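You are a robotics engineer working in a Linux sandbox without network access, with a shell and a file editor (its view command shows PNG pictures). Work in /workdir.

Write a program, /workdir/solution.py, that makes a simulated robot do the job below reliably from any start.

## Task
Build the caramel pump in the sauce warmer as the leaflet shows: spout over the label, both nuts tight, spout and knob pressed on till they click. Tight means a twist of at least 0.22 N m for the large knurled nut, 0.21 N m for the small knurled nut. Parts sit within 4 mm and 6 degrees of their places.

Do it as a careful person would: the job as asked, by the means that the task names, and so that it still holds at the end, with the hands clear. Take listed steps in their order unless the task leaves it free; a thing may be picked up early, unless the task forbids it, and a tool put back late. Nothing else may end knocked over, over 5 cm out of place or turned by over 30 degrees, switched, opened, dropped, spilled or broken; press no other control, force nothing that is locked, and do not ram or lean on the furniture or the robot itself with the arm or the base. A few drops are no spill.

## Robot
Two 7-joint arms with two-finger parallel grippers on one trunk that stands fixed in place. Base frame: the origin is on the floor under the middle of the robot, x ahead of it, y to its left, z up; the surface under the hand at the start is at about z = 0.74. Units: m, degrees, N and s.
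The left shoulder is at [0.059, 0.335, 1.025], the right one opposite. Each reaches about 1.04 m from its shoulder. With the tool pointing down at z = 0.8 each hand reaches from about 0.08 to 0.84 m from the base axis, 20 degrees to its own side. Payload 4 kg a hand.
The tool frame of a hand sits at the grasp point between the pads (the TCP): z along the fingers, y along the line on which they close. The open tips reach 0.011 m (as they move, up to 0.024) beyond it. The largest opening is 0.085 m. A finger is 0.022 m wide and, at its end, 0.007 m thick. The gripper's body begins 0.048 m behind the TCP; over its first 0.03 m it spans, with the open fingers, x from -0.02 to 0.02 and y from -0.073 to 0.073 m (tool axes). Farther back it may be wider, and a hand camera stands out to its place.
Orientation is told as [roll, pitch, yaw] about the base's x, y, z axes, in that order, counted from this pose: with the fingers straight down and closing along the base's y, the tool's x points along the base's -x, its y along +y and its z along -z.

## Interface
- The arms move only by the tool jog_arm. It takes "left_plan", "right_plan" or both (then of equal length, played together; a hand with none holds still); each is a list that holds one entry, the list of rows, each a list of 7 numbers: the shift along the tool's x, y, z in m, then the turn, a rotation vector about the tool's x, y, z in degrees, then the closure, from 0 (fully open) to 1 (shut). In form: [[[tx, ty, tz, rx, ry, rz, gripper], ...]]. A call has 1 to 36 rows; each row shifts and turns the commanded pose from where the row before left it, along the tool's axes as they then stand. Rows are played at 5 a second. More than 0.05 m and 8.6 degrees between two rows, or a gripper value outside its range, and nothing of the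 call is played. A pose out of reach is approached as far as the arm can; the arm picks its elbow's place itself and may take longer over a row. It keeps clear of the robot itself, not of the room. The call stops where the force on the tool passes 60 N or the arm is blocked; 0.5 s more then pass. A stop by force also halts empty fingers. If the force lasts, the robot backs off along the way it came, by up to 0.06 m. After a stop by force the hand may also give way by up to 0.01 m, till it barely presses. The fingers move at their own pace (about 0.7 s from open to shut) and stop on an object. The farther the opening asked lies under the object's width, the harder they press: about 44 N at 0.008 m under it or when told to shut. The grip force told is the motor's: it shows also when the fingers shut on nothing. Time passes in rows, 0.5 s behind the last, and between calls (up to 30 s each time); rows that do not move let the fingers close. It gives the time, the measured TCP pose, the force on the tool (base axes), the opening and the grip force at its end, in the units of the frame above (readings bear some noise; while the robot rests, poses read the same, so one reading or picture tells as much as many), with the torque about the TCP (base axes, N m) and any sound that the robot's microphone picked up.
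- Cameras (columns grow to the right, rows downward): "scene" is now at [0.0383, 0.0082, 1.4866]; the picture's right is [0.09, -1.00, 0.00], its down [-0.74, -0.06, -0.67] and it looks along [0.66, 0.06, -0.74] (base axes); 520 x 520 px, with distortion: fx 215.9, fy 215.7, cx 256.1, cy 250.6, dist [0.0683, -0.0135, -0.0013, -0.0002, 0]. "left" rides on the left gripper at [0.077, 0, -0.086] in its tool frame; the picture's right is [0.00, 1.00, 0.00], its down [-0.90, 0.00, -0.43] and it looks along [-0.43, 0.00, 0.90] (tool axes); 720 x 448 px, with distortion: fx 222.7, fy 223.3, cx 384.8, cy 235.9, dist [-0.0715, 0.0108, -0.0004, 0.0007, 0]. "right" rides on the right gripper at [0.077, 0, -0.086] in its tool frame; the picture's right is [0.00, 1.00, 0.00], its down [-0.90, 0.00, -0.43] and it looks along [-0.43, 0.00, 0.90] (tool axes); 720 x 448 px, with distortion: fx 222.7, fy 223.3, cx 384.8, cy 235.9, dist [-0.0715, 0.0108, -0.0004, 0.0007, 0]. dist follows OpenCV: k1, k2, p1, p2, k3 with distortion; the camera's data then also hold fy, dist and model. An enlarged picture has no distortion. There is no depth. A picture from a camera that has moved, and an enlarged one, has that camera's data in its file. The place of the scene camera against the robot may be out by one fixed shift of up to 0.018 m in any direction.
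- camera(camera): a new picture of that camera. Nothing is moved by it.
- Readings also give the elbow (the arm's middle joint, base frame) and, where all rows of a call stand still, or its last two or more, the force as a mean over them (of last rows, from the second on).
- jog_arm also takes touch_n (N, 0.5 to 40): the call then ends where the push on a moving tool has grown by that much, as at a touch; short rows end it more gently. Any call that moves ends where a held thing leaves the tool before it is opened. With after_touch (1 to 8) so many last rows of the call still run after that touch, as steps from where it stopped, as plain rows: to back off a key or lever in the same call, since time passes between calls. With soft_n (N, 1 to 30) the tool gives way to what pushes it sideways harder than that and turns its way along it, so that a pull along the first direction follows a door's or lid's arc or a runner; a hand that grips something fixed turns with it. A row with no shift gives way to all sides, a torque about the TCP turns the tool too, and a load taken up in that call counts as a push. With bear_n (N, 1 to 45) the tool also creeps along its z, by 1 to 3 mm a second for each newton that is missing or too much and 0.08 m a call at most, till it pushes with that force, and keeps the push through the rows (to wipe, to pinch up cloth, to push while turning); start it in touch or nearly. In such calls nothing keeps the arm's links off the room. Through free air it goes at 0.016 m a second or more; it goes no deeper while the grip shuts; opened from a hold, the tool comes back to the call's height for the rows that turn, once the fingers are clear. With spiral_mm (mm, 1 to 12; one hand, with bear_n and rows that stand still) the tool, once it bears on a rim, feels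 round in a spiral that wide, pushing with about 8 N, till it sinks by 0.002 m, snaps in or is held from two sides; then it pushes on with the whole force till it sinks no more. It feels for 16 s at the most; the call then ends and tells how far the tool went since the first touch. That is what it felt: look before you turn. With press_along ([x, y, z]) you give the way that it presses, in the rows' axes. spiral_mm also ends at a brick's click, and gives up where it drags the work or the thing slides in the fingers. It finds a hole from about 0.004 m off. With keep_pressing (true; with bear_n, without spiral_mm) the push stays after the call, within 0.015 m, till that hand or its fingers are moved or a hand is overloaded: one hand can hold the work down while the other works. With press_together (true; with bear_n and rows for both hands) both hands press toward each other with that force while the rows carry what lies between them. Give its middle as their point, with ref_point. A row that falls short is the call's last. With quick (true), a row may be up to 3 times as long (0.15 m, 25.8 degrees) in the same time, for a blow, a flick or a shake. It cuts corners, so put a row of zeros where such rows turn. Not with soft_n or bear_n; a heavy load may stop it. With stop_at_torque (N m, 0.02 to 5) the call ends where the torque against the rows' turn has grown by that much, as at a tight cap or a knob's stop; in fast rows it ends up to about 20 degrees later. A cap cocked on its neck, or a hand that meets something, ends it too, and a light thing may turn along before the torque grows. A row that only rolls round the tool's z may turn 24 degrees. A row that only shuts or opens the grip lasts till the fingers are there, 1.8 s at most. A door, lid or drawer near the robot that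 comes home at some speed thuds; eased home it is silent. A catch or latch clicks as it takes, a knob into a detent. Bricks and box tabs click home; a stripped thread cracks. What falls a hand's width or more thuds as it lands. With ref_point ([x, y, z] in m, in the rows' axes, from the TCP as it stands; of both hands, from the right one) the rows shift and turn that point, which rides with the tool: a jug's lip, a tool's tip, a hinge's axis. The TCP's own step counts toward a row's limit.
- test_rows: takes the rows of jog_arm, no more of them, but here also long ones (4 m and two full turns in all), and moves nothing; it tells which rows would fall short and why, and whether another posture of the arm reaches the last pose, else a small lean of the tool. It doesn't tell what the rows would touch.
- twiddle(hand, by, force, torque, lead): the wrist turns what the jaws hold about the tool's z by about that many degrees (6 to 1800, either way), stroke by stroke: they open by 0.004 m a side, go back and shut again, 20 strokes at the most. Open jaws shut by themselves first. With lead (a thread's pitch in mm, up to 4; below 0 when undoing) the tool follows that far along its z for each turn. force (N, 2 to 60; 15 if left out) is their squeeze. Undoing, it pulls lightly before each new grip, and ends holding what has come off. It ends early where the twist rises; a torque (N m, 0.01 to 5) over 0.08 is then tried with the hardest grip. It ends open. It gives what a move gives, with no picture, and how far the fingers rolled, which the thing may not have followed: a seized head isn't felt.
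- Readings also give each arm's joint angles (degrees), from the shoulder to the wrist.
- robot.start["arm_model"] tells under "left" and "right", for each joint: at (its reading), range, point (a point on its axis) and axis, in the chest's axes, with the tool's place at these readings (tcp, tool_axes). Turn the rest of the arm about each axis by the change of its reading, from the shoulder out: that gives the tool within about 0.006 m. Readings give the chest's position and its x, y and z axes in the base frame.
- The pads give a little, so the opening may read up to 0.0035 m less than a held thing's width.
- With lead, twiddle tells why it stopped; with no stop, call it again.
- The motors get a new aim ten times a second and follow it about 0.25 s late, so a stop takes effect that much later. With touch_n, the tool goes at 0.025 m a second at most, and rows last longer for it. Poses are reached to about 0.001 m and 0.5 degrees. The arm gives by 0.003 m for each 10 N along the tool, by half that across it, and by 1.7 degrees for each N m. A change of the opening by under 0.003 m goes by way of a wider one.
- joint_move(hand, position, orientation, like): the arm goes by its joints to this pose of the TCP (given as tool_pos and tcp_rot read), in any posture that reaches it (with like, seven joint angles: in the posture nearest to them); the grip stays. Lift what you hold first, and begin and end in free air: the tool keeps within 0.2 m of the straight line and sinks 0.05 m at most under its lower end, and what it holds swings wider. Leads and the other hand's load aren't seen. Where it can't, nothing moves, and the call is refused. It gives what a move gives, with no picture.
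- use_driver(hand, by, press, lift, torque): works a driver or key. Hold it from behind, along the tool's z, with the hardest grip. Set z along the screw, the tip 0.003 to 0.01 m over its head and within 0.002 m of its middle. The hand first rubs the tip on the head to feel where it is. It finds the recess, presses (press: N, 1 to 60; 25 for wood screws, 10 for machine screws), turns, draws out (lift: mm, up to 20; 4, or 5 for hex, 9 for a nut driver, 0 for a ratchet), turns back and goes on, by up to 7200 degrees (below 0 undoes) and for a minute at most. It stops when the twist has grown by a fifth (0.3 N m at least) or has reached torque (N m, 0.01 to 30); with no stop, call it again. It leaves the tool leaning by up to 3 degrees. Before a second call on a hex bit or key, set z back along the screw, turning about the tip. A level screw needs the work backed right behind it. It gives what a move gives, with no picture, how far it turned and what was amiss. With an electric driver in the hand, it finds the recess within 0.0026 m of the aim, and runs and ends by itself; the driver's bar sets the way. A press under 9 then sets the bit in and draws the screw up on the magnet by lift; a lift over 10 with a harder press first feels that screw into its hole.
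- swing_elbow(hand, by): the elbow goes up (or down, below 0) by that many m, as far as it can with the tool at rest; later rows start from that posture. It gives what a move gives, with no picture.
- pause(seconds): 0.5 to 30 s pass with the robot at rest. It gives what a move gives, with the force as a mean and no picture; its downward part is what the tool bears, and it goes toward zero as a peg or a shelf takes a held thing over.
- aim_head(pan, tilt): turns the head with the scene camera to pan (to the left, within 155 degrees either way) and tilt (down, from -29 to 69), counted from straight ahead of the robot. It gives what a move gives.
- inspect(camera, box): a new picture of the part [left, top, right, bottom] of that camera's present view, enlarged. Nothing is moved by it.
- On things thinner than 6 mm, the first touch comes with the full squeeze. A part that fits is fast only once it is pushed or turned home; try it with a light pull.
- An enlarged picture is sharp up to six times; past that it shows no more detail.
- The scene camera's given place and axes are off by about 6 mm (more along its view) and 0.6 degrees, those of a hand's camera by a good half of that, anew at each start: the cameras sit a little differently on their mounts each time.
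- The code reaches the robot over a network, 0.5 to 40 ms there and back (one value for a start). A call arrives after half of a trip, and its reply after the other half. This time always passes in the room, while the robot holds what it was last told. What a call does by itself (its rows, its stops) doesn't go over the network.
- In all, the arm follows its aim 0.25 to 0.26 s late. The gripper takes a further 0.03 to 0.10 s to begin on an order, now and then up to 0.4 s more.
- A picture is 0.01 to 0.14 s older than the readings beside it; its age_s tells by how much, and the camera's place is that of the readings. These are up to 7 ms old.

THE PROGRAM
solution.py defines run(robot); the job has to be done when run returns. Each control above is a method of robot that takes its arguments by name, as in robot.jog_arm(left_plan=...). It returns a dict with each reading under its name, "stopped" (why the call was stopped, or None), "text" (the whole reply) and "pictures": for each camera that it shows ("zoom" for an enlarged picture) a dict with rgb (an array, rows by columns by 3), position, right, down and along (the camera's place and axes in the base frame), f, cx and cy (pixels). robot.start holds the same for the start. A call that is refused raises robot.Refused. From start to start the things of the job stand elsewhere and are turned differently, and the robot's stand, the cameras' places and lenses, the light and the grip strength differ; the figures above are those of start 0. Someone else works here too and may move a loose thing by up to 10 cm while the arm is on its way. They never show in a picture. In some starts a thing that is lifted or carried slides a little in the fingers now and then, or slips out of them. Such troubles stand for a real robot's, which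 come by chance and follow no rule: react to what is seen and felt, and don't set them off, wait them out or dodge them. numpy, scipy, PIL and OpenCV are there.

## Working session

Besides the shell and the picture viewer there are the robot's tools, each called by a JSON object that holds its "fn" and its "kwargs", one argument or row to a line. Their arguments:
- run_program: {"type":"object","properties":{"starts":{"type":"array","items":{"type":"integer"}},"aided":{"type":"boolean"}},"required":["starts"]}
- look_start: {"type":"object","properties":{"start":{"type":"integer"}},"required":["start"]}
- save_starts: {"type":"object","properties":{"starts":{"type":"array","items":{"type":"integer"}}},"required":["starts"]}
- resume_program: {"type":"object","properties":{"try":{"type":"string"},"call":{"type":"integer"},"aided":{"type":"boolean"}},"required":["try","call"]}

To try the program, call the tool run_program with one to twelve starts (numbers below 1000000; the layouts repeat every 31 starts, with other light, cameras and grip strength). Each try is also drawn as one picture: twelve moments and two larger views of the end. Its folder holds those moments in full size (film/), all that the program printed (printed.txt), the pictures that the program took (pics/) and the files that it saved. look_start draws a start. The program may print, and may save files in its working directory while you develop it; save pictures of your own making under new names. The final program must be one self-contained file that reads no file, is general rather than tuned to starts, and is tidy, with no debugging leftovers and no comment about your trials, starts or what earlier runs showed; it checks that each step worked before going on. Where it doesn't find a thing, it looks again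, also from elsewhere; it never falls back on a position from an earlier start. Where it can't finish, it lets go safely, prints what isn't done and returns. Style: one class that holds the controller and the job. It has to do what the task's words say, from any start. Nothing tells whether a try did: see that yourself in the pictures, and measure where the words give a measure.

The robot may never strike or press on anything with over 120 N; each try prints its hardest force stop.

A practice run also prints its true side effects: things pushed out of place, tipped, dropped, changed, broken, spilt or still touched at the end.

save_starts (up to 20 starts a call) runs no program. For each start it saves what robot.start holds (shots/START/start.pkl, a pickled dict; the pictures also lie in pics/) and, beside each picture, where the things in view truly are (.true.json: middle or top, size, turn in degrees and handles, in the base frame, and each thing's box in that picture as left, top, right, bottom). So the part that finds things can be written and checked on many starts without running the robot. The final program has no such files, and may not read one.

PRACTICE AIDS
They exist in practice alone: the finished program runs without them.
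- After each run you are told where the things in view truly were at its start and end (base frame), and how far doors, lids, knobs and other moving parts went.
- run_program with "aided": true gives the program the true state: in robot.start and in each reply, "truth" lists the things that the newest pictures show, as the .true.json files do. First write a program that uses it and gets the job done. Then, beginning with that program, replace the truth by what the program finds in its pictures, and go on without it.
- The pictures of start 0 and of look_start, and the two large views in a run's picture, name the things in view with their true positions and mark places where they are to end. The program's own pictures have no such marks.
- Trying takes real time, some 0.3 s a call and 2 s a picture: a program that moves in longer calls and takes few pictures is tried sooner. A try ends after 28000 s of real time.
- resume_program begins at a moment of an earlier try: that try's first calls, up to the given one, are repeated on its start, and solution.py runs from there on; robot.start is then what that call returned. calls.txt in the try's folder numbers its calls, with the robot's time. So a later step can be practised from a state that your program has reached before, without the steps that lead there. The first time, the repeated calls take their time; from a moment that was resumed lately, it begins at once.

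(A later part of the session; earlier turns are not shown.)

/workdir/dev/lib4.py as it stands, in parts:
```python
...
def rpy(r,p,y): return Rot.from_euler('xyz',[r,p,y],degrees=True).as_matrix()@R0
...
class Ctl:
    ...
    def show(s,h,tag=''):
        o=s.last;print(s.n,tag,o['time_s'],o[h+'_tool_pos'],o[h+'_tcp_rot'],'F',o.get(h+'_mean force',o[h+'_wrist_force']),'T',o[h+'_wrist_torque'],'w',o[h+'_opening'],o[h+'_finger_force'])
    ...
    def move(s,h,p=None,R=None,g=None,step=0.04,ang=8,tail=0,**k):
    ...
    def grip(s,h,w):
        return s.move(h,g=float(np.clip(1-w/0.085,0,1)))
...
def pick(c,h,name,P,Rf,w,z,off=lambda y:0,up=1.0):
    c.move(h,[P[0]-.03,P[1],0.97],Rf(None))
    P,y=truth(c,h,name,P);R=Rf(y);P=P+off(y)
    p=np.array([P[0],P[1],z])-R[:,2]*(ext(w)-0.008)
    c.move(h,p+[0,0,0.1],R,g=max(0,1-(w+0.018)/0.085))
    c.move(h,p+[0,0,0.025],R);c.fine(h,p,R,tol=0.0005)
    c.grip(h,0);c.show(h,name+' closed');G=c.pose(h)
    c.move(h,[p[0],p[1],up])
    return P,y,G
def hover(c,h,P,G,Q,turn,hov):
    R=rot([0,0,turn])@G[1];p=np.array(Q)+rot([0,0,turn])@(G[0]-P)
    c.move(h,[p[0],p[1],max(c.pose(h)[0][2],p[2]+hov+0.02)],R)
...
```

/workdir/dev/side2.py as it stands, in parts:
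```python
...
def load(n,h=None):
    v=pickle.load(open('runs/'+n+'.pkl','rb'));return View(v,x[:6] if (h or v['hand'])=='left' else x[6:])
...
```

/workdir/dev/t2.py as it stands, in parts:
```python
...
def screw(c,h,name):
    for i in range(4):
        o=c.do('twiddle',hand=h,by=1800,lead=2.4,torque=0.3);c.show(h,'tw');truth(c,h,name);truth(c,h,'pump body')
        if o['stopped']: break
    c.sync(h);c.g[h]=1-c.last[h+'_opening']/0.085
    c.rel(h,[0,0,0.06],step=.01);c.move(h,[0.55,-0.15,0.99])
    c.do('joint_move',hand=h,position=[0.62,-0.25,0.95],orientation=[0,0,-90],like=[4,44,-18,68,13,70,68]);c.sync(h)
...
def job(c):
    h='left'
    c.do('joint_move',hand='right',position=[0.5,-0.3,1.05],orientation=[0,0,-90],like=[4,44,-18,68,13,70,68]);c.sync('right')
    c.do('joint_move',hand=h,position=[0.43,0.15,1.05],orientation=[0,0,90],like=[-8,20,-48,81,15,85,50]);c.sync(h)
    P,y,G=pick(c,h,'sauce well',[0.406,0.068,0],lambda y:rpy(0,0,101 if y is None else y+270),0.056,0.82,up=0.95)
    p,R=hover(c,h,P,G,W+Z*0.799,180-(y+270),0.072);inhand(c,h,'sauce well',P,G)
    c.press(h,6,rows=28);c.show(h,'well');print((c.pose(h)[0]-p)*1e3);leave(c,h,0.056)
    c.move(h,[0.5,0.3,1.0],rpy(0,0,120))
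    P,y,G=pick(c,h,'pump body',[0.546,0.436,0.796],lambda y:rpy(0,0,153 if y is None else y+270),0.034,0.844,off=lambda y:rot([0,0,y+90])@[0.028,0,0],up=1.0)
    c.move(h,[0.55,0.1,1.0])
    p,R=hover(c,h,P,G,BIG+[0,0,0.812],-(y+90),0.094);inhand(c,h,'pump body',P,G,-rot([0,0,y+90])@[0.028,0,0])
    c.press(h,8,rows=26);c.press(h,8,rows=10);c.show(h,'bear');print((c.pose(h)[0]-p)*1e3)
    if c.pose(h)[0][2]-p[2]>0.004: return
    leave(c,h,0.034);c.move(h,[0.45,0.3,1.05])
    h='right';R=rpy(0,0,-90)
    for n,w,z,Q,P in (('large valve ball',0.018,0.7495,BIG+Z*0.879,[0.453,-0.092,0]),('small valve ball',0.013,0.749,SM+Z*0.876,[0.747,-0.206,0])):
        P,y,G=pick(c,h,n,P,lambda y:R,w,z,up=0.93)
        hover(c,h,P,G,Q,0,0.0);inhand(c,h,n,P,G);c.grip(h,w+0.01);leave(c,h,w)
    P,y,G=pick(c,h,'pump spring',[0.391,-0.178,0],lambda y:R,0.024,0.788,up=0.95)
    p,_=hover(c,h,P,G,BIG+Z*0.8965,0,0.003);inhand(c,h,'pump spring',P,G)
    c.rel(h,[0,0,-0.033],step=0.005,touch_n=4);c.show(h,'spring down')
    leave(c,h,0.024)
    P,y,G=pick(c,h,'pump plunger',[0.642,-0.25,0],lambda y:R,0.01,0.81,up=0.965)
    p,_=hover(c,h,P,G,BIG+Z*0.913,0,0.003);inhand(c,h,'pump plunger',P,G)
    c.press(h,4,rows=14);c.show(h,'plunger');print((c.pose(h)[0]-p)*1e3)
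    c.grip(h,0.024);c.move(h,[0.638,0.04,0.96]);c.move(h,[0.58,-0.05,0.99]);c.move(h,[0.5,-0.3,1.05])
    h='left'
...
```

{"fn": "run_program", "kwargs": {
  "starts": [0,31,62,93],
  "aided": true
}}

```text
start 0: the program ran to its end; ended at 70 s after 45 calls; force stops 0; side effects: cp body is still touched; picture: runs/017_start0/film.png
truly, at the start (base frame, m): sauce well middle [0.406, 0.068, 0.787], turned -169.0 degrees; pump body middle [0.546, 0.436, 0.796], turned -117.0 degrees; large valve ball middle [0.453, -0.092, 0.749], turned 60.0 degrees; small valve ball middle [0.747, -0.206, 0.746], turned -148.0 degrees; pump spring middle [0.391, -0.178, 0.767], turned -170.0 degrees; pump plunger middle [0.642, -0.25, 0.784], turned 129.0 degrees; pump cover middle [0.564, 0.218, 0.745], turned -97.0 degrees; portion collar middle [0.739, -0.046, 0.746], turned -73.0 degrees; portion collar middle [0.591, -0.137, 0.746], turned -7.0 degrees; large knurled nut middle [0.859, -0.206, 0.749], turned -64.0 degrees; small knurled nut middle [0.661, -0.106, 0.749], turned -123.0 degrees; pump spout middle [0.683, -0.363, 0.749], turned 128.0 degrees; brown pump knob middle [0.818, -0.102, 0.752], turned 34.0 degrees; drying board middle [0.525, -0.225, 0.753], turned -90.0 degrees
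truly, at the end (base frame, m): sauce well middle [0.611, 0.04, 0.8], turned -90.0 degrees; pump body middle [0.613, 0.039, 0.897], turned -90.0 degrees; large valve ball middle [0.453, -0.092, 0.749], turned 60.0 degrees; small valve ball middle [0.747, -0.206, 0.746], turned -148.0 degrees; pump spring middle [0.391, -0.178, 0.767], turned -170.0 degrees; pump plunger middle [0.642, -0.25, 0.784], turned 129.0 degrees; pump cover middle [0.564, 0.218, 0.745], turned -97.0 degrees; portion collar middle [0.739, -0.046, 0.746], turned -73.0 degrees; portion collar middle [0.591, -0.137, 0.746], turned -7.0 degrees; large knurled nut middle [0.859, -0.206, 0.749], turned -64.0 degrees; small knurled nut middle [0.661, -0.106, 0.749], turned -123.0 degrees; pump spout middle [0.683, -0.363, 0.749], turned 128.0 degrees; brown pump knob middle [0.818, -0.102, 0.752], turned 34.0 degrees; drying board middle [0.525, -0.225, 0.753], turned -90.0 degrees; leaflet middle [0.791, 0.328, 0.873], turned -100.0 degrees

start 31: the program ran to its end; ended at 64 s after 42 calls; force stops 0; side effects: cp body is still touched; picture: runs/017_start31/film.png
truly, at the start (base frame, m): sauce well middle [0.406, 0.068, 0.787], turned -169.0 degrees; pump body middle [0.546, 0.436, 0.796], turned -117.0 degrees; large valve ball middle [0.453, -0.092, 0.749], turned 60.0 degrees; small valve ball middle [0.747, -0.206, 0.746], turned -148.0 degrees; pump spring middle [0.391, -0.178, 0.767], turned -170.0 degrees; pump plunger middle [0.642, -0.25, 0.784], turned 129.0 degrees; pump cover middle [0.564, 0.218, 0.745], turned -97.0 degrees; portion collar middle [0.739, -0.046, 0.746], turned -73.0 degrees; portion collar middle [0.591, -0.137, 0.746], turned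 -7.0 degrees; large knurled nut middle [0.859, -0.206, 0.749], turned -64.0 degrees; small knurled nut middle [0.661, -0.106, 0.749], turned -123.0 degrees; pump spout middle [0.683, -0.363, 0.749], turned 128.0 degrees; brown pump knob middle [0.818, -0.102, 0.752], turned 34.0 degrees; drying board middle [0.525, -0.225, 0.753], turned -90.0 degrees; leaflet middle [0.791, 0.328, 0.873], turned -100.0 degrees
truly, at the end (base frame, m): sauce well middle [0.611, 0.04, 0.8], turned -90.0 degrees; pump body middle [0.628, 0.04, 0.887], turned -90.0 degrees; large valve ball middle [0.453, -0.092, 0.749], turned 60.0 degrees; small valve ball middle [0.747, -0.206, 0.746], turned -148.0 degrees; pump spring middle [0.391, -0.178, 0.767], turned -170.0 degrees; pump plunger middle [0.642, -0.25, 0.784], turned 129.0 degrees; pump cover middle [0.564, 0.218, 0.745], turned -97.0 degrees; portion collar middle [0.739, -0.046, 0.746], turned -73.0 degrees; portion collar middle [0.591, -0.137, 0.746], turned -7.0 degrees; large knurled nut middle [0.859, -0.206, 0.749], turned -64.0 degrees; small knurled nut middle [0.661, -0.106, 0.749], turned -123.0 degrees; pump spout middle [0.683, -0.363, 0.749], turned 128.0 degrees; brown pump knob middle [0.818, -0.102, 0.752], turned 34.0 degrees; drying board middle [0.525, -0.225, 0.753], turned -90.0 degrees; leaflet middle [0.791, 0.328, 0.873], turned -100.0 degrees

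start 62: the program ran to its end; ended at 32 s after 22 calls; force stops 0; side effects: none; picture: runs/017_start62/film.png
truly, at the start (base frame, m): sauce well middle [0.406, 0.068, 0.787], turned -169.0 degrees; pump body middle [0.546, 0.436, 0.796], turned -117.0 degrees; large valve ball middle [0.453, -0.092, 0.749], turned 60.0 degrees; small valve ball middle [0.747, -0.206, 0.746], turned -148.0 degrees; pump spring middle [0.391, -0.178, 0.767], turned -170.0 degrees; pump plunger middle [0.642, -0.25, 0.784], turned 129.0 degrees; pump cover middle [0.564, 0.218, 0.745], turned -97.0 degrees; portion collar middle [0.739, -0.046, 0.746], turned -73.0 degrees; portion collar middle [0.591, -0.137, 0.746], turned -7.0 degrees; large knurled nut middle [0.859, -0.206, 0.749], turned -64.0 degrees; small knurled nut middle [0.661, -0.106, 0.749], turned -123.0 degrees; pump spout middle [0.683, -0.363, 0.749], turned 128.0 degrees; brown pump knob middle [0.818, -0.102, 0.752], turned 34.0 degrees; leaflet middle [0.791, 0.328, 0.873], turned -100.0 degrees; drying board middle [0.525, -0.225, 0.753], turned -90.0 degrees
truly, at the end (base frame, m): sauce well middle [0.383, 0.063, 0.768], turned 12.0 degrees; pump body middle [0.546, 0.436, 0.796], turned -117.0 degrees; large valve ball middle [0.453, -0.092, 0.749], turned 60.0 degrees; small valve ball middle [0.747, -0.206, 0.746], turned -148.0 degrees; pump spring middle [0.391, -0.178, 0.767], turned -170.0 degrees; pump plunger middle [0.642, -0.25, 0.784], turned 129.0 degrees; pump cover middle [0.564, 0.218, 0.745], turned -97.0 degrees; portion collar middle [0.739, -0.046, 0.746], turned -73.0 degrees; portion collar middle [0.591, -0.137, 0.746], turned -7.0 degrees;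 large knurled nut middle [0.859, -0.206, 0.749], turned -64.0 degrees; small knurled nut middle [0.661, -0.106, 0.749], turned -123.0 degrees; pump spout middle [0.683, -0.363, 0.749], turned 128.0 degrees; brown pump knob middle [0.818, -0.102, 0.752], turned 34.0 degrees; drying board middle [0.525, -0.225, 0.753], turned -90.0 degrees; leaflet middle [0.791, 0.328, 0.873], turned -100.0 degrees

start 93: the program ran to its end; ended at 358 s after 213 calls; force stops 0; side effects: none; picture: runs/017_start93/film.png
truly, at the start (base frame, m): sauce well middle [0.406, 0.068, 0.787], turned -169.0 degrees; pump body middle [0.546, 0.436, 0.796], turned -117.0 degrees; large valve ball middle [0.453, -0.092, 0.749], turned 60.0 degrees; small valve ball middle [0.747, -0.206, 0.746], turned -148.0 degrees; pump spring middle [0.391, -0.178, 0.767], turned -170.0 degrees; pump plunger middle [0.642, -0.25, 0.784], turned 129.0 degrees; pump cover middle [0.564, 0.218, 0.745], turned -97.0 degrees; portion collar middle [0.739, -0.046, 0.746], turned -73.0 degrees; portion collar middle [0.591, -0.137, 0.746], turned -7.0 degrees; large knurled nut middle [0.859, -0.206, 0.749], turned -64.0 degrees; small knurled nut middle [0.661, -0.106, 0.749], turned -123.0 degrees; pump spout middle [0.683, -0.363, 0.749], turned 128.0 degrees; brown pump knob middle [0.818, -0.102, 0.752], turned 34.0 degrees; drying board middle [0.525, -0.225, 0.753], turned -90.0 degrees; leaflet middle [0.791, 0.328, 0.873], turned -100.0 degrees
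truly, at the end (base frame, m): sauce well middle [0.609, 0.04, 0.799], turned -89.0 degrees; pump body middle [0.609, 0.041, 0.812], turned -88.0 degrees; pump plunger middle [0.637, 0.042, 0.885], turned 128.0 degrees; pump cover middle [0.609, 0.04, 0.852], turned -89.0 degrees; portion collar middle [0.739, -0.046, 0.746], turned -73.0 degrees; portion collar middle [0.591, -0.137, 0.746], turned -7.0 degrees; large knurled nut middle [0.709, -0.199, 0.749], turned -66.0 degrees; small knurled nut middle [0.573, 0.04, 0.866], turned -137.0 degrees; pump spout middle [0.683, -0.363, 0.749], turned 128.0 degrees; brown pump knob middle [0.818, -0.102, 0.752], turned 34.0 degrees; leaflet middle [0.791, 0.328, 0.873], turned -100.0 degrees; drying board middle [0.525, -0.225, 0.753], turned -90.0 degrees
```

```bash
cd /workdir; for d in runs/017*; do echo == $d; grep -i 'slip\|slid\|left the tool' $d/log.txt | tr '\n' ' '; echo; tail -2 $d/log.txt; done
```

```text
== runs/017_start0
   slid [-0.1528  0.7786 -0.204 ]    slid [-2.4419  0.1583 -0.8986] 
45 bear 69.7 [0.6371, 0.0399, 0.9605] [0.2, 0.2, -179.9] F [-2.81, -0.25, 4.47] T [0.07, -0.07, 0.03] w 0.0329 43.6
[-1.0282 -0.403  87.1   ]
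== runs/017_start31
   slid [ 0.0822  0.6732 -0.1995]    slid [-17.6761   0.7413  -6.939 ] 
42 bear 63.7 [0.6372, 0.0398, 0.9576] [0.0, 0.4, -179.9] F [-2.85, 0.26, 4.41] T [0.05, 0.05, -0.01] w 0.0327 24.2
[-1.3754 -0.5064 82.8   ]
== runs/017_start62
SLIP sauce well 
{'name': 'sauce well', 'centre': [0.383, 0.063, 0.768], 'size': [0.056, 0.13, 0.094], 'yaw': 12.0, 'tilt': 90, 'foot_top_z': [0.74, 0.796]}
{'name': 'sauce well', 'centre': [0.383, 0.063, 0.768], 'size': [0.056, 0.13, 0.094], 'yaw': 12.0, 'tilt': 90, 'foot_top_z': [0.74, 0.796]}
== runs/017_start93
   slid [ 0.2008 -0.6113  0.1996]    slid [-2.1151  0.0006 -1.0998]    slid [-0.1002  0.1009  0.0007]    slid [0.0003 0.6017 0.999 ]    slid [-0.2979  0.0047  1.2005]    slid [-0.1     0.0002  0.3   ]    slid [ 0.0584 -0.5384  0.2817]    slid [-0.4005 -0.2998 -0.2995]    202 jog_arm {'stopped in row 5 (right hand)': 'the held thing left the tool; the commanded pose is now the measured one'} SLIP large knurled nut 
{'name': 'large knurled nut', 'centre': [0.709, -0.199, 0.749], 'size': [0.044, 0.042, 0.018], 'yaw': -66.0, 'tilt': 0, 'foot_top_z': [0.74, 0.758]}
{'name': 'large knurled nut', 'centre': [0.709, -0.199, 0.749], 'size': [0.044, 0.042, 0.018], 'yaw': -66.0, 'tilt': 0, 'foot_top_z': [0.74, 0.758]}
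```

```bash
cd /workdir; for d in runs/017*; do echo == $d; ls -l --time-style=full-iso $d | awk '{print $7,$9}' | cut -c1-8,19- | tr '\n' ' '; echo; ls -l --time-style=full-iso $d/pics | awk '{print $7,$9}' | cut -c1-8,19- | sort | sed -n '2p;$p'; done; grep -v '^  truth' runs/017_start93/log.txt | tail -22; cat runs/017_start31/log.txt
```

```text
== runs/017_start0
  00:00:00 calls.txt 17:41:58 film 00:00:00 film.png 17:41:32 log.txt 17:41:19 pics 17:39:55 printed.txt 17:39:54 solution.py 
00:00:00 000_left.json
00:00:00 052_left.png
== runs/017_start31
  00:00:00 calls.txt 17:41:52 film 00:00:00 film.png 17:41:23 log.txt 17:41:09 pics 17:39:55 printed.txt 17:39:55 solution.py 
00:00:00 000_left.json
00:00:00 048_left.png
== runs/017_start62
  00:00:00 calls.txt 17:40:44 film 00:00:00 film.png 17:40:35 log.txt 17:40:35 pics 17:39:56 printed.txt 17:39:56 solution.py 
00:00:00 000_left.json
00:00:00 027_scene.png
== runs/017_start93
  00:00:00 calls.txt 17:50:14 film 00:00:00 film.png 17:49:52 log.txt 17:49:52 pics 17:39:56 printed.txt 17:39:55 solution.py 
00:00:00 000_left.json
00:00:00 246_scene.png
120 plunger 154.4 [0.6373, 0.0397, 0.9305] [0.0, 0.0, -90.1] F [0.13, 0.15, -0.74] T [0.0, 0.01, -0.02] w 0.0102 43.6
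[ -0.5   0.1 -26. ]
134 pump cover closed 171.1 [0.5522, 0.219, 0.7603] [-0.2, 0.2, 172.9] F [0.06, 0.08, 0.06] T [0.01, -0.02, -0.01] w 0.056 43.2
   hover err [ 0.0339  0.4455 90.7   ]
   slid [ 0.0584 -0.5384  0.2817]
148 cover 185.9 [0.5983, 0.0401, 0.8818] [0.0, 0.3, 179.6] F [0.2, 0.6, -1.2] T [-0.02, 0.01, 0.01] w 0.056 43.5
[ 0.1339  0.5455 14.5   ]
160 small knurled nut closed 201.1 [0.6612, -0.1062, 0.7681] [-0.1, 0.0, -90.1] F [-0.21, -0.14, 0.08] T [-0.02, -0.01, -0.01] w 0.03 44.0
   hover err [-0.3 -0.4  2.3]
   slid [-0.4005 -0.2998 -0.2995]
168 nut 211.1 [0.5742, 0.0403, 0.8927] [0.0, 0.0, -90.1] F [-1.69, -0.66, 2.71] T [-0.02, 0.04, 0.03] w 0.0298 43.9
[ 0.   0.5 -4.4]
   169 twiddle {'fingers rolled': 950.0, 'strokes': 6}
169 tw 275.8 [0.5722, 0.0396, 0.889] [-0.1, -0.6, 39.1] F [0.06, 0.06, -0.38] T [-0.02, 0.02, 0.02] w 0.045 0.1
   172 twiddle {'fingers rolled': 119.0, 'strokes': 3}
172 tw 301.4 [0.5709, 0.041, 0.8887] [-0.8, -0.3, 134.0] F [-0.12, 0.09, 0.18] T [0.02, -0.02, -0.03] w 0.045 0.1
186 large closed 325.6 [0.8532, -0.206, 0.7684] [0.0, 25.0, 179.8] F [-0.26, -0.16, 0.82] T [-0.04, 0.0, 0.0] w 0.0433 43.3
201 large knurled nut closed 344.1 [0.7156, -0.1999, 0.7678] [0.0, 0.0, -89.9] F [-0.23, 0.02, 0.17] T [0.04, -0.04, 0.0] w 0.0434 43.3
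   202 jog_arm {'stopped in row 5 (right hand)': 'the held thing left the tool; the commanded pose is now the measured one'}
SLIP large knurled nut
{'name': 'large knurled nut', 'centre': [0.709, -0.199, 0.749], 'size': [0.044, 0.042, 0.018], 'yaw': -66.0, 'tilt': 0, 'foot_top_z': [0.74, 0.758]}
{'name': 'large knurled nut', 'centre': [0.709, -0.199, 0.749], 'size': [0.044, 0.042, 0.018], 'yaw': -66.0, 'tilt': 0, 'foot_top_z': [0.74, 0.758]}
  truth {'name': 'sauce well', 'centre': [0.406, 0.068, 0.787], 'yaw': -169.0, 'tilt': 0, 'foot_top_z': [0.74, 0.834]}
10 sauce well closed 17.4 [0.4064, 0.0679, 0.8328] [0.0, -0.1, 101.3] F [-0.18, 0.17, 1.14] T [0.05, 0.02, -0.01] w 0.0562 24.9
   hover err [-0.0745  0.3264 72.2   ]
  truth {'name': 'sauce well', 'centre': [0.61, 0.041, 0.871], 'yaw': -90.0, 'tilt': 0, 'foot_top_z': [0.824, 0.919]}
   slid [ 0.0822  0.6732 -0.1995]
17 well 30.1 [0.6101, 0.0405, 0.8447] [-0.1, 0.0, -179.7] F [0.03, 0.03, -0.41] T [0.06, 0.13, -0.03] w 0.0562 24.8
[-0.0745  0.1264 -0.1   ]
  truth {'name': 'pump body', 'centre': [0.546, 0.436, 0.796], 'yaw': -117.0, 'tilt': 0, 'foot_top_z': [0.74, 0.853]}
33 pump body closed 47.5 [0.5716, 0.4233, 0.8588] [-0.1, 0.3, 153.1] F [0.08, -0.17, 0.1] T [0.01, -0.02, 0.02] w 0.0327 24.7
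   hover err [-0.0754  0.0936 93.9   ]
  truth {'name': 'pump body', 'centre': [0.628, 0.041, 0.899], 'yaw': -90.0, 'tilt': 22, 'foot_top_z': [0.823, 0.974]}
   slid [-17.6761   0.7413  -6.939 ]
42 bear 63.7 [0.6372, 0.0398, 0.9576] [0.0, 0.4, -179.9] F [-2.85, 0.26, 4.41] T [0.05, 0.05, -0.01] w 0.0327 24.2
[-1.3754 -0.5064 82.8   ]
```

```bash
cd /workdir
python - <<'EOF'
s=open('dev/t2.py').read()
s=s.replace("lambda y:rpy(0,0,153 if y is None else y+270),0.034,0.844","lambda y:rpy(0,0,63 if y is None else y+180),0.034,0.846")
a=s.index("    for n,w,z,Q,P in (('large valve");b=s.index("    P,y,G=pick(c,h,'pump spring'")
s=s[:a]+s[b:]
s=s.replace("c.show(h,'tw');","c.show(h,'tw');print(o['stopped']);")
open('dev/t2.py','w').write(s)
s=open('dev/lib4.py').read()
s=s.replace("""    c.move(h,[p[0],p[1],up])
""","""    c.move(h,[p[0],p[1],up])
    if c.last[h+'_opening']<0.004:
        print('REPICK',name);c.grip(h,0.085);return pick(c,h,name,P,Rf,w,z,off,up)
""")
open('dev/lib4.py','w').write(s)
EOF
cat dev/lib4.py dev/t2.py > solution.py; python - <<'EOF'
import pickle
s=pickle.load(open('/workdir/shots/0/start.pkl','rb'))
for h in ('left','right'):
    m=s['arm_model'][h]
    print(m if h=='left' else [j['range'] for j in (m['joints'] if isinstance(m,dict) and 'joints' in m else [])])
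EOF
```

```text
{'at': [-7.77, 20.2, -48.16, 81.47, 14.96, 84.92, 140.04], 'range': [[-175.0, 175.0], [-126.0, 126.0], [-175.0, 175.0], [2.0, 145.0], [-175.0, 175.0], [-117.0, 117.0], [-175.0, 175.0]], 'point': [[0.06, 0.33, -0.1284], [0.0593, 0.3353, 0.0], [0.1304, 0.3515, 0.1974], [0.1985, 0.3565, 0.3965], [0.3539, 0.2184, 0.3797], [0.4346, 0.1505, 0.3703], [0.4345, 0.1504, 0.2029]], 'axis': [[0.0, 0.0, -1.0], [-0.1352, 0.9908, 0.0], [0.3421, 0.0467, 0.9385], [0.6026, 0.7554, -0.2572], [0.7637, -0.6394, -0.0886], [0.6419, 0.7668, 0.0], [0.0, 0.0, -1.0]], 'slides': [False, False, False, False, False, False, False], 'tcp': [0.4345, 0.1504, 0.0608], 'tool_axes': [[-1.0, -0.0005, 0.0], [-0.0005, 1.0, 0.0], [0.0, 0.0, -1.0]]}
[]
```

{"fn": "run_program", "kwargs": {
  "starts": [0,31,93,124],
  "aided": true
}}

```text
start 0: the program ran to its end; ended at 26 s after 17 calls; force stops 0; side effects: none; picture: runs/018_start0/film.png
truly, at the start (base frame, m): sauce well middle [0.406, 0.068, 0.787], turned -169.0 degrees; pump body middle [0.546, 0.436, 0.796], turned -117.0 degrees; large valve ball middle [0.453, -0.092, 0.749], turned 60.0 degrees; small valve ball middle [0.747, -0.206, 0.746], turned -148.0 degrees; pump spring middle [0.391, -0.178, 0.767], turned -170.0 degrees; pump plunger middle [0.642, -0.25, 0.784], turned 129.0 degrees; pump cover middle [0.564, 0.218, 0.745], turned -97.0 degrees; portion collar middle [0.739, -0.046, 0.746], turned -73.0 degrees; portion collar middle [0.591, -0.137, 0.746], turned -7.0 degrees; large knurled nut middle [0.859, -0.206, 0.749], turned -64.0 degrees; small knurled nut middle [0.661, -0.106, 0.749], turned -123.0 degrees; pump spout middle [0.683, -0.363, 0.749], turned 128.0 degrees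; brown pump knob middle [0.818, -0.102, 0.752], turned 34.0 degrees; drying board middle [0.525, -0.225, 0.753], turned -90.0 degrees
truly, at the end (base frame, m): sauce well middle [0.359, 0.035, 0.768], turned -2.0 degrees; pump body middle [0.546, 0.436, 0.796], turned -117.0 degrees; large valve ball middle [0.453, -0.092, 0.749], turned 60.0 degrees; small valve ball middle [0.747, -0.206, 0.746], turned -148.0 degrees; pump spring middle [0.391, -0.178, 0.767], turned -170.0 degrees; pump plunger middle [0.642, -0.25, 0.784], turned 129.0 degrees; pump cover middle [0.564, 0.218, 0.745], turned -97.0 degrees; portion collar middle [0.739, -0.046, 0.746], turned -73.0 degrees; portion collar middle [0.591, -0.137, 0.746], turned -7.0 degrees; large knurled nut middle [0.859, -0.206, 0.749], turned -64.0 degrees; small knurled nut middle [0.661, -0.106, 0.749], turned -123.0 degrees; pump spout middle [0.683, -0.363, 0.749], turned 128.0 degrees; brown pump knob middle [0.818, -0.102, 0.752], turned 34.0 degrees; drying board middle [0.525, -0.225, 0.753], turned -90.0 degrees; leaflet middle [0.791, 0.328, 0.873], turned -100.0 degrees

start 31: the program ran to its end; ended at 307 s after 165 calls; force stops 0; side effects: none; picture: runs/018_start31/film.png
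truly, at the start (base frame, m): sauce well middle [0.406, 0.068, 0.787], turned -169.0 degrees; pump body middle [0.546, 0.436, 0.796], turned -117.0 degrees; large valve ball middle [0.453, -0.092, 0.749], turned 60.0 degrees; small valve ball middle [0.747, -0.206, 0.746], turned -148.0 degrees; pump spring middle [0.391, -0.178, 0.767], turned -170.0 degrees; pump plunger middle [0.642, -0.25, 0.784], turned 129.0 degrees; pump cover middle [0.564, 0.218, 0.745], turned -97.0 degrees; portion collar middle [0.739, -0.046, 0.746], turned -73.0 degrees; portion collar middle [0.591, -0.137, 0.746], turned -7.0 degrees; large knurled nut middle [0.859, -0.206, 0.749], turned -64.0 degrees; small knurled nut middle [0.661, -0.106, 0.749], turned -123.0 degrees; pump spout middle [0.683, -0.363, 0.749], turned 128.0 degrees; brown pump knob middle [0.818, -0.102, 0.752], turned 34.0 degrees; drying board middle [0.525, -0.225, 0.753], turned -90.0 degrees; leaflet middle [0.791, 0.328, 0.873], turned -100.0 degrees
truly, at the end (base frame, m): sauce well middle [0.609, 0.04, 0.799], turned -91.0 degrees; pump body middle [0.609, 0.04, 0.812], turned -92.0 degrees; large valve ball middle [0.453, -0.092, 0.749], turned 60.0 degrees; small valve ball middle [0.747, -0.206, 0.746], turned -148.0 degrees; pump plunger middle [0.636, 0.04, 0.885], turned 125.0 degrees; pump cover middle [0.609, 0.041, 0.852], turned -92.0 degrees; portion collar middle [0.739, -0.046, 0.746], turned -73.0 degrees; portion collar middle [0.591, -0.137, 0.746], turned -7.0 degrees; large knurled nut middle [0.927, -0.274, 0.749], turned -70.0 degrees; small knurled nut middle [0.573, 0.042, 0.866], turned -137.0 degrees; pump spout middle [0.683, -0.363, 0.749], turned 128.0 degrees; brown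 pump knob middle [0.818, -0.102, 0.752], turned 34.0 degrees; drying board middle [0.525, -0.225, 0.753], turned -90.0 degrees; leaflet middle [0.791, 0.328, 0.873], turned -100.0 degrees

start 93: the program ran to its end; ended at 594 s after 332 calls; force stops 0; side effects: none; picture: runs/018_start93/film.png
truly, at the start (base frame, m): sauce well middle [0.406, 0.068, 0.787], turned -169.0 degrees; pump body middle [0.546, 0.436, 0.796], turned -117.0 degrees; large valve ball middle [0.453, -0.092, 0.749], turned 60.0 degrees; small valve ball middle [0.747, -0.206, 0.746], turned -148.0 degrees; pump spring middle [0.391, -0.178, 0.767], turned -170.0 degrees; pump plunger middle [0.642, -0.25, 0.784], turned 129.0 degrees; pump cover middle [0.564, 0.218, 0.745], turned -97.0 degrees; portion collar middle [0.739, -0.046, 0.746], turned -73.0 degrees; portion collar middle [0.591, -0.137, 0.746], turned -7.0 degrees; large knurled nut middle [0.859, -0.206, 0.749], turned -64.0 degrees; small knurled nut middle [0.661, -0.106, 0.749], turned -123.0 degrees; pump spout middle [0.683, -0.363, 0.749], turned 128.0 degrees; brown pump knob middle [0.818, -0.102, 0.752], turned 34.0 degrees; drying board middle [0.525, -0.225, 0.753], turned -90.0 degrees; leaflet middle [0.791, 0.328, 0.873], turned -100.0 degrees
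truly, at the end (base frame, m): sauce well middle [0.611, 0.04, 0.799], turned -90.0 degrees; pump body middle [0.612, 0.041, 0.812], turned -90.0 degrees; small valve ball middle [0.74, -0.207, 0.746], turned -126.0 degrees; pump plunger middle [0.64, 0.042, 0.885], turned 126.0 degrees; pump cover middle [0.61, 0.041, 0.852], turned -90.0 degrees; portion collar middle [0.64, 0.042, 0.893], turned -70.0 degrees; portion collar middle [0.64, 0.042, 0.881], turned -20.0 degrees; large knurled nut middle [0.64, 0.041, 0.866], turned -81.0 degrees; small knurled nut middle [0.576, 0.042, 0.866], turned -138.0 degrees; pump spout middle [0.536, 0.042, 0.888], turned -90.0 degrees; brown pump knob middle [0.64, 0.042, 0.93], turned 34.0 degrees; drying board middle [0.525, -0.225, 0.753], turned -90.0 degrees; leaflet middle [0.791, 0.328, 0.873], turned -100.0 degrees

start 124: the program ran to its end; ended at 580 s after 325 calls; force stops 0; side effects: none; picture: runs/018_start124/film.png
truly, at the start (base frame, m): sauce well middle [0.406, 0.068, 0.787], turned -169.0 degrees; pump body middle [0.546, 0.436, 0.796], turned -117.0 degrees; large valve ball middle [0.453, -0.092, 0.749], turned 60.0 degrees; pump spring middle [0.391, -0.178, 0.767], turned -170.0 degrees; pump plunger middle [0.642, -0.25, 0.784], turned 129.0 degrees; pump cover middle [0.564, 0.218, 0.745], turned -97.0 degrees; portion collar middle [0.739, -0.046, 0.746], turned -73.0 degrees; portion collar middle [0.591, -0.137, 0.746], turned -7.0 degrees; large knurled nut middle [0.859, -0.206, 0.749], turned -64.0 degrees; small knurled nut middle [0.661, -0.106, 0.749], turned -123.0 degrees; pump spout middle [0.683, -0.363, 0.749], turned 128.0 degrees; brown pump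 knob middle [0.818, -0.102, 0.752], turned 34.0 degrees; drying board middle [0.525, -0.225, 0.753], turned -90.0 degrees
truly, at the end (base frame, m): sauce well middle [0.611, 0.04, 0.799], turned -90.0 degrees; pump body middle [0.612, 0.041, 0.812], turned -91.0 degrees; large valve ball middle [0.453, -0.092, 0.749], turned 60.0 degrees; small valve ball middle [0.742, -0.207, 0.746], turned -136.0 degrees; pump plunger middle [0.639, 0.041, 0.885], turned 127.0 degrees; pump cover middle [0.611, 0.042, 0.852], turned -91.0 degrees; portion collar middle [0.64, 0.041, 0.894], turned -60.0 degrees; portion collar middle [0.64, 0.041, 0.882], turned -34.0 degrees; large knurled nut middle [0.64, 0.041, 0.867], turned 102.0 degrees; small knurled nut middle [0.576, 0.042, 0.866], turned -140.0 degrees; pump spout middle [0.536, 0.041, 0.888], turned -89.0 degrees; brown pump knob middle [0.639, 0.041, 0.93], turned 33.0 degrees; drying board middle [0.525, -0.225, 0.753], turned -90.0 degrees; leaflet middle [0.791, 0.328, 0.873], turned -100.0 degrees
```

```bash
cd /workdir; for d in runs/018*; do echo == $d; grep -i 'slip\|slid\|left the tool\|REPICK' $d/log.txt | tr '\n' ' '; echo; tail -2 $d/log.txt; done
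```

```text
== runs/018_start0
   11 jog_arm {'stopped in row 3 (left hand)': 'the held thing left the tool; the commanded pose is now the measured one'} SLIP sauce well 
{'name': 'sauce well', 'centre': [0.359, 0.035, 0.768], 'size': [0.056, 0.13, 0.094], 'yaw': -2.0, 'tilt': 90, 'foot_top_z': [0.74, 0.796]}
{'name': 'sauce well', 'centre': [0.359, 0.035, 0.768], 'size': [0.056, 0.13, 0.094], 'yaw': -2.0, 'tilt': 90, 'foot_top_z': [0.74, 0.796]}
== runs/018_start124
   slid [ 0.2191  0.6535 -0.3016]    slid [-0.2617 -0.1754  0.5524]    slid [-0.6    -0.0016  0.9   ]    slid [ 0.3989 -0.0012  0.3014]    slid [-0.1498 -0.0748 -0.1591]    slid [ 0.0002 -0.1665 -0.2996]    slid [ 0.0309 -1.6207  0.1854] REPICK portion collar    slid [ 0.0565  0.4422 -0.438 ] 
   short right [ -1.5  -1.5 -26.4] [-0.1777  1.5003  0.1134]
  truth {'name': 'brown pump knob', 'centre': [0.639, 0.041, 0.93], 'yaw': 33.0, 'tilt': 0, 'foot_top_z': [0.918, 0.942]}
== runs/018_start31
   slid [0.6407 0.118  0.0015]    slid [ 0.1477 -0.0827  0.4003]    slid [-0.705  -0.2946  0.9981]    slid [-0.2258  0.3745 -0.1988]    slid [-0.3545  1.0032  0.078 ]    slid [ 0.0986  0.6002 -0.2002] SLIP large knurled nut 
{'name': 'large knurled nut', 'centre': [0.927, -0.274, 0.749], 'size': [0.044, 0.042, 0.018], 'yaw': -70.0, 'tilt': 0, 'foot_top_z': [0.74, 0.758]}
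{'name': 'large knurled nut', 'centre': [0.927, -0.274, 0.749], 'size': [0.044, 0.042, 0.018], 'yaw': -70.0, 'tilt': 0, 'foot_top_z': [0.74, 0.758]}
== runs/018_start93
   slid [ 0.3959  0.2569 -6.7986]    slid [0.245  0.2756 0.0509]    slid [ 0.2646 -0.2002 -0.0999]    slid [-0.1484  0.4482  0.699 ]    slid [ 0.3364 -0.8232 -0.2687]    slid [ 0.0326  0.1684 -0.3996]    slid [ 0.3551 -1.2783 -0.6106] REPICK portion collar    slid [ 2.841  -0.1777 -5.8469] 
   short right [ -1.1  -0.5 -25.7] [-0.454   1.1984 -0.0184]
  truth {'name': 'brown pump knob', 'centre': [0.64, 0.042, 0.93], 'yaw': 34.0, 'tilt': 0, 'foot_top_z': [0.918, 0.942]}
```

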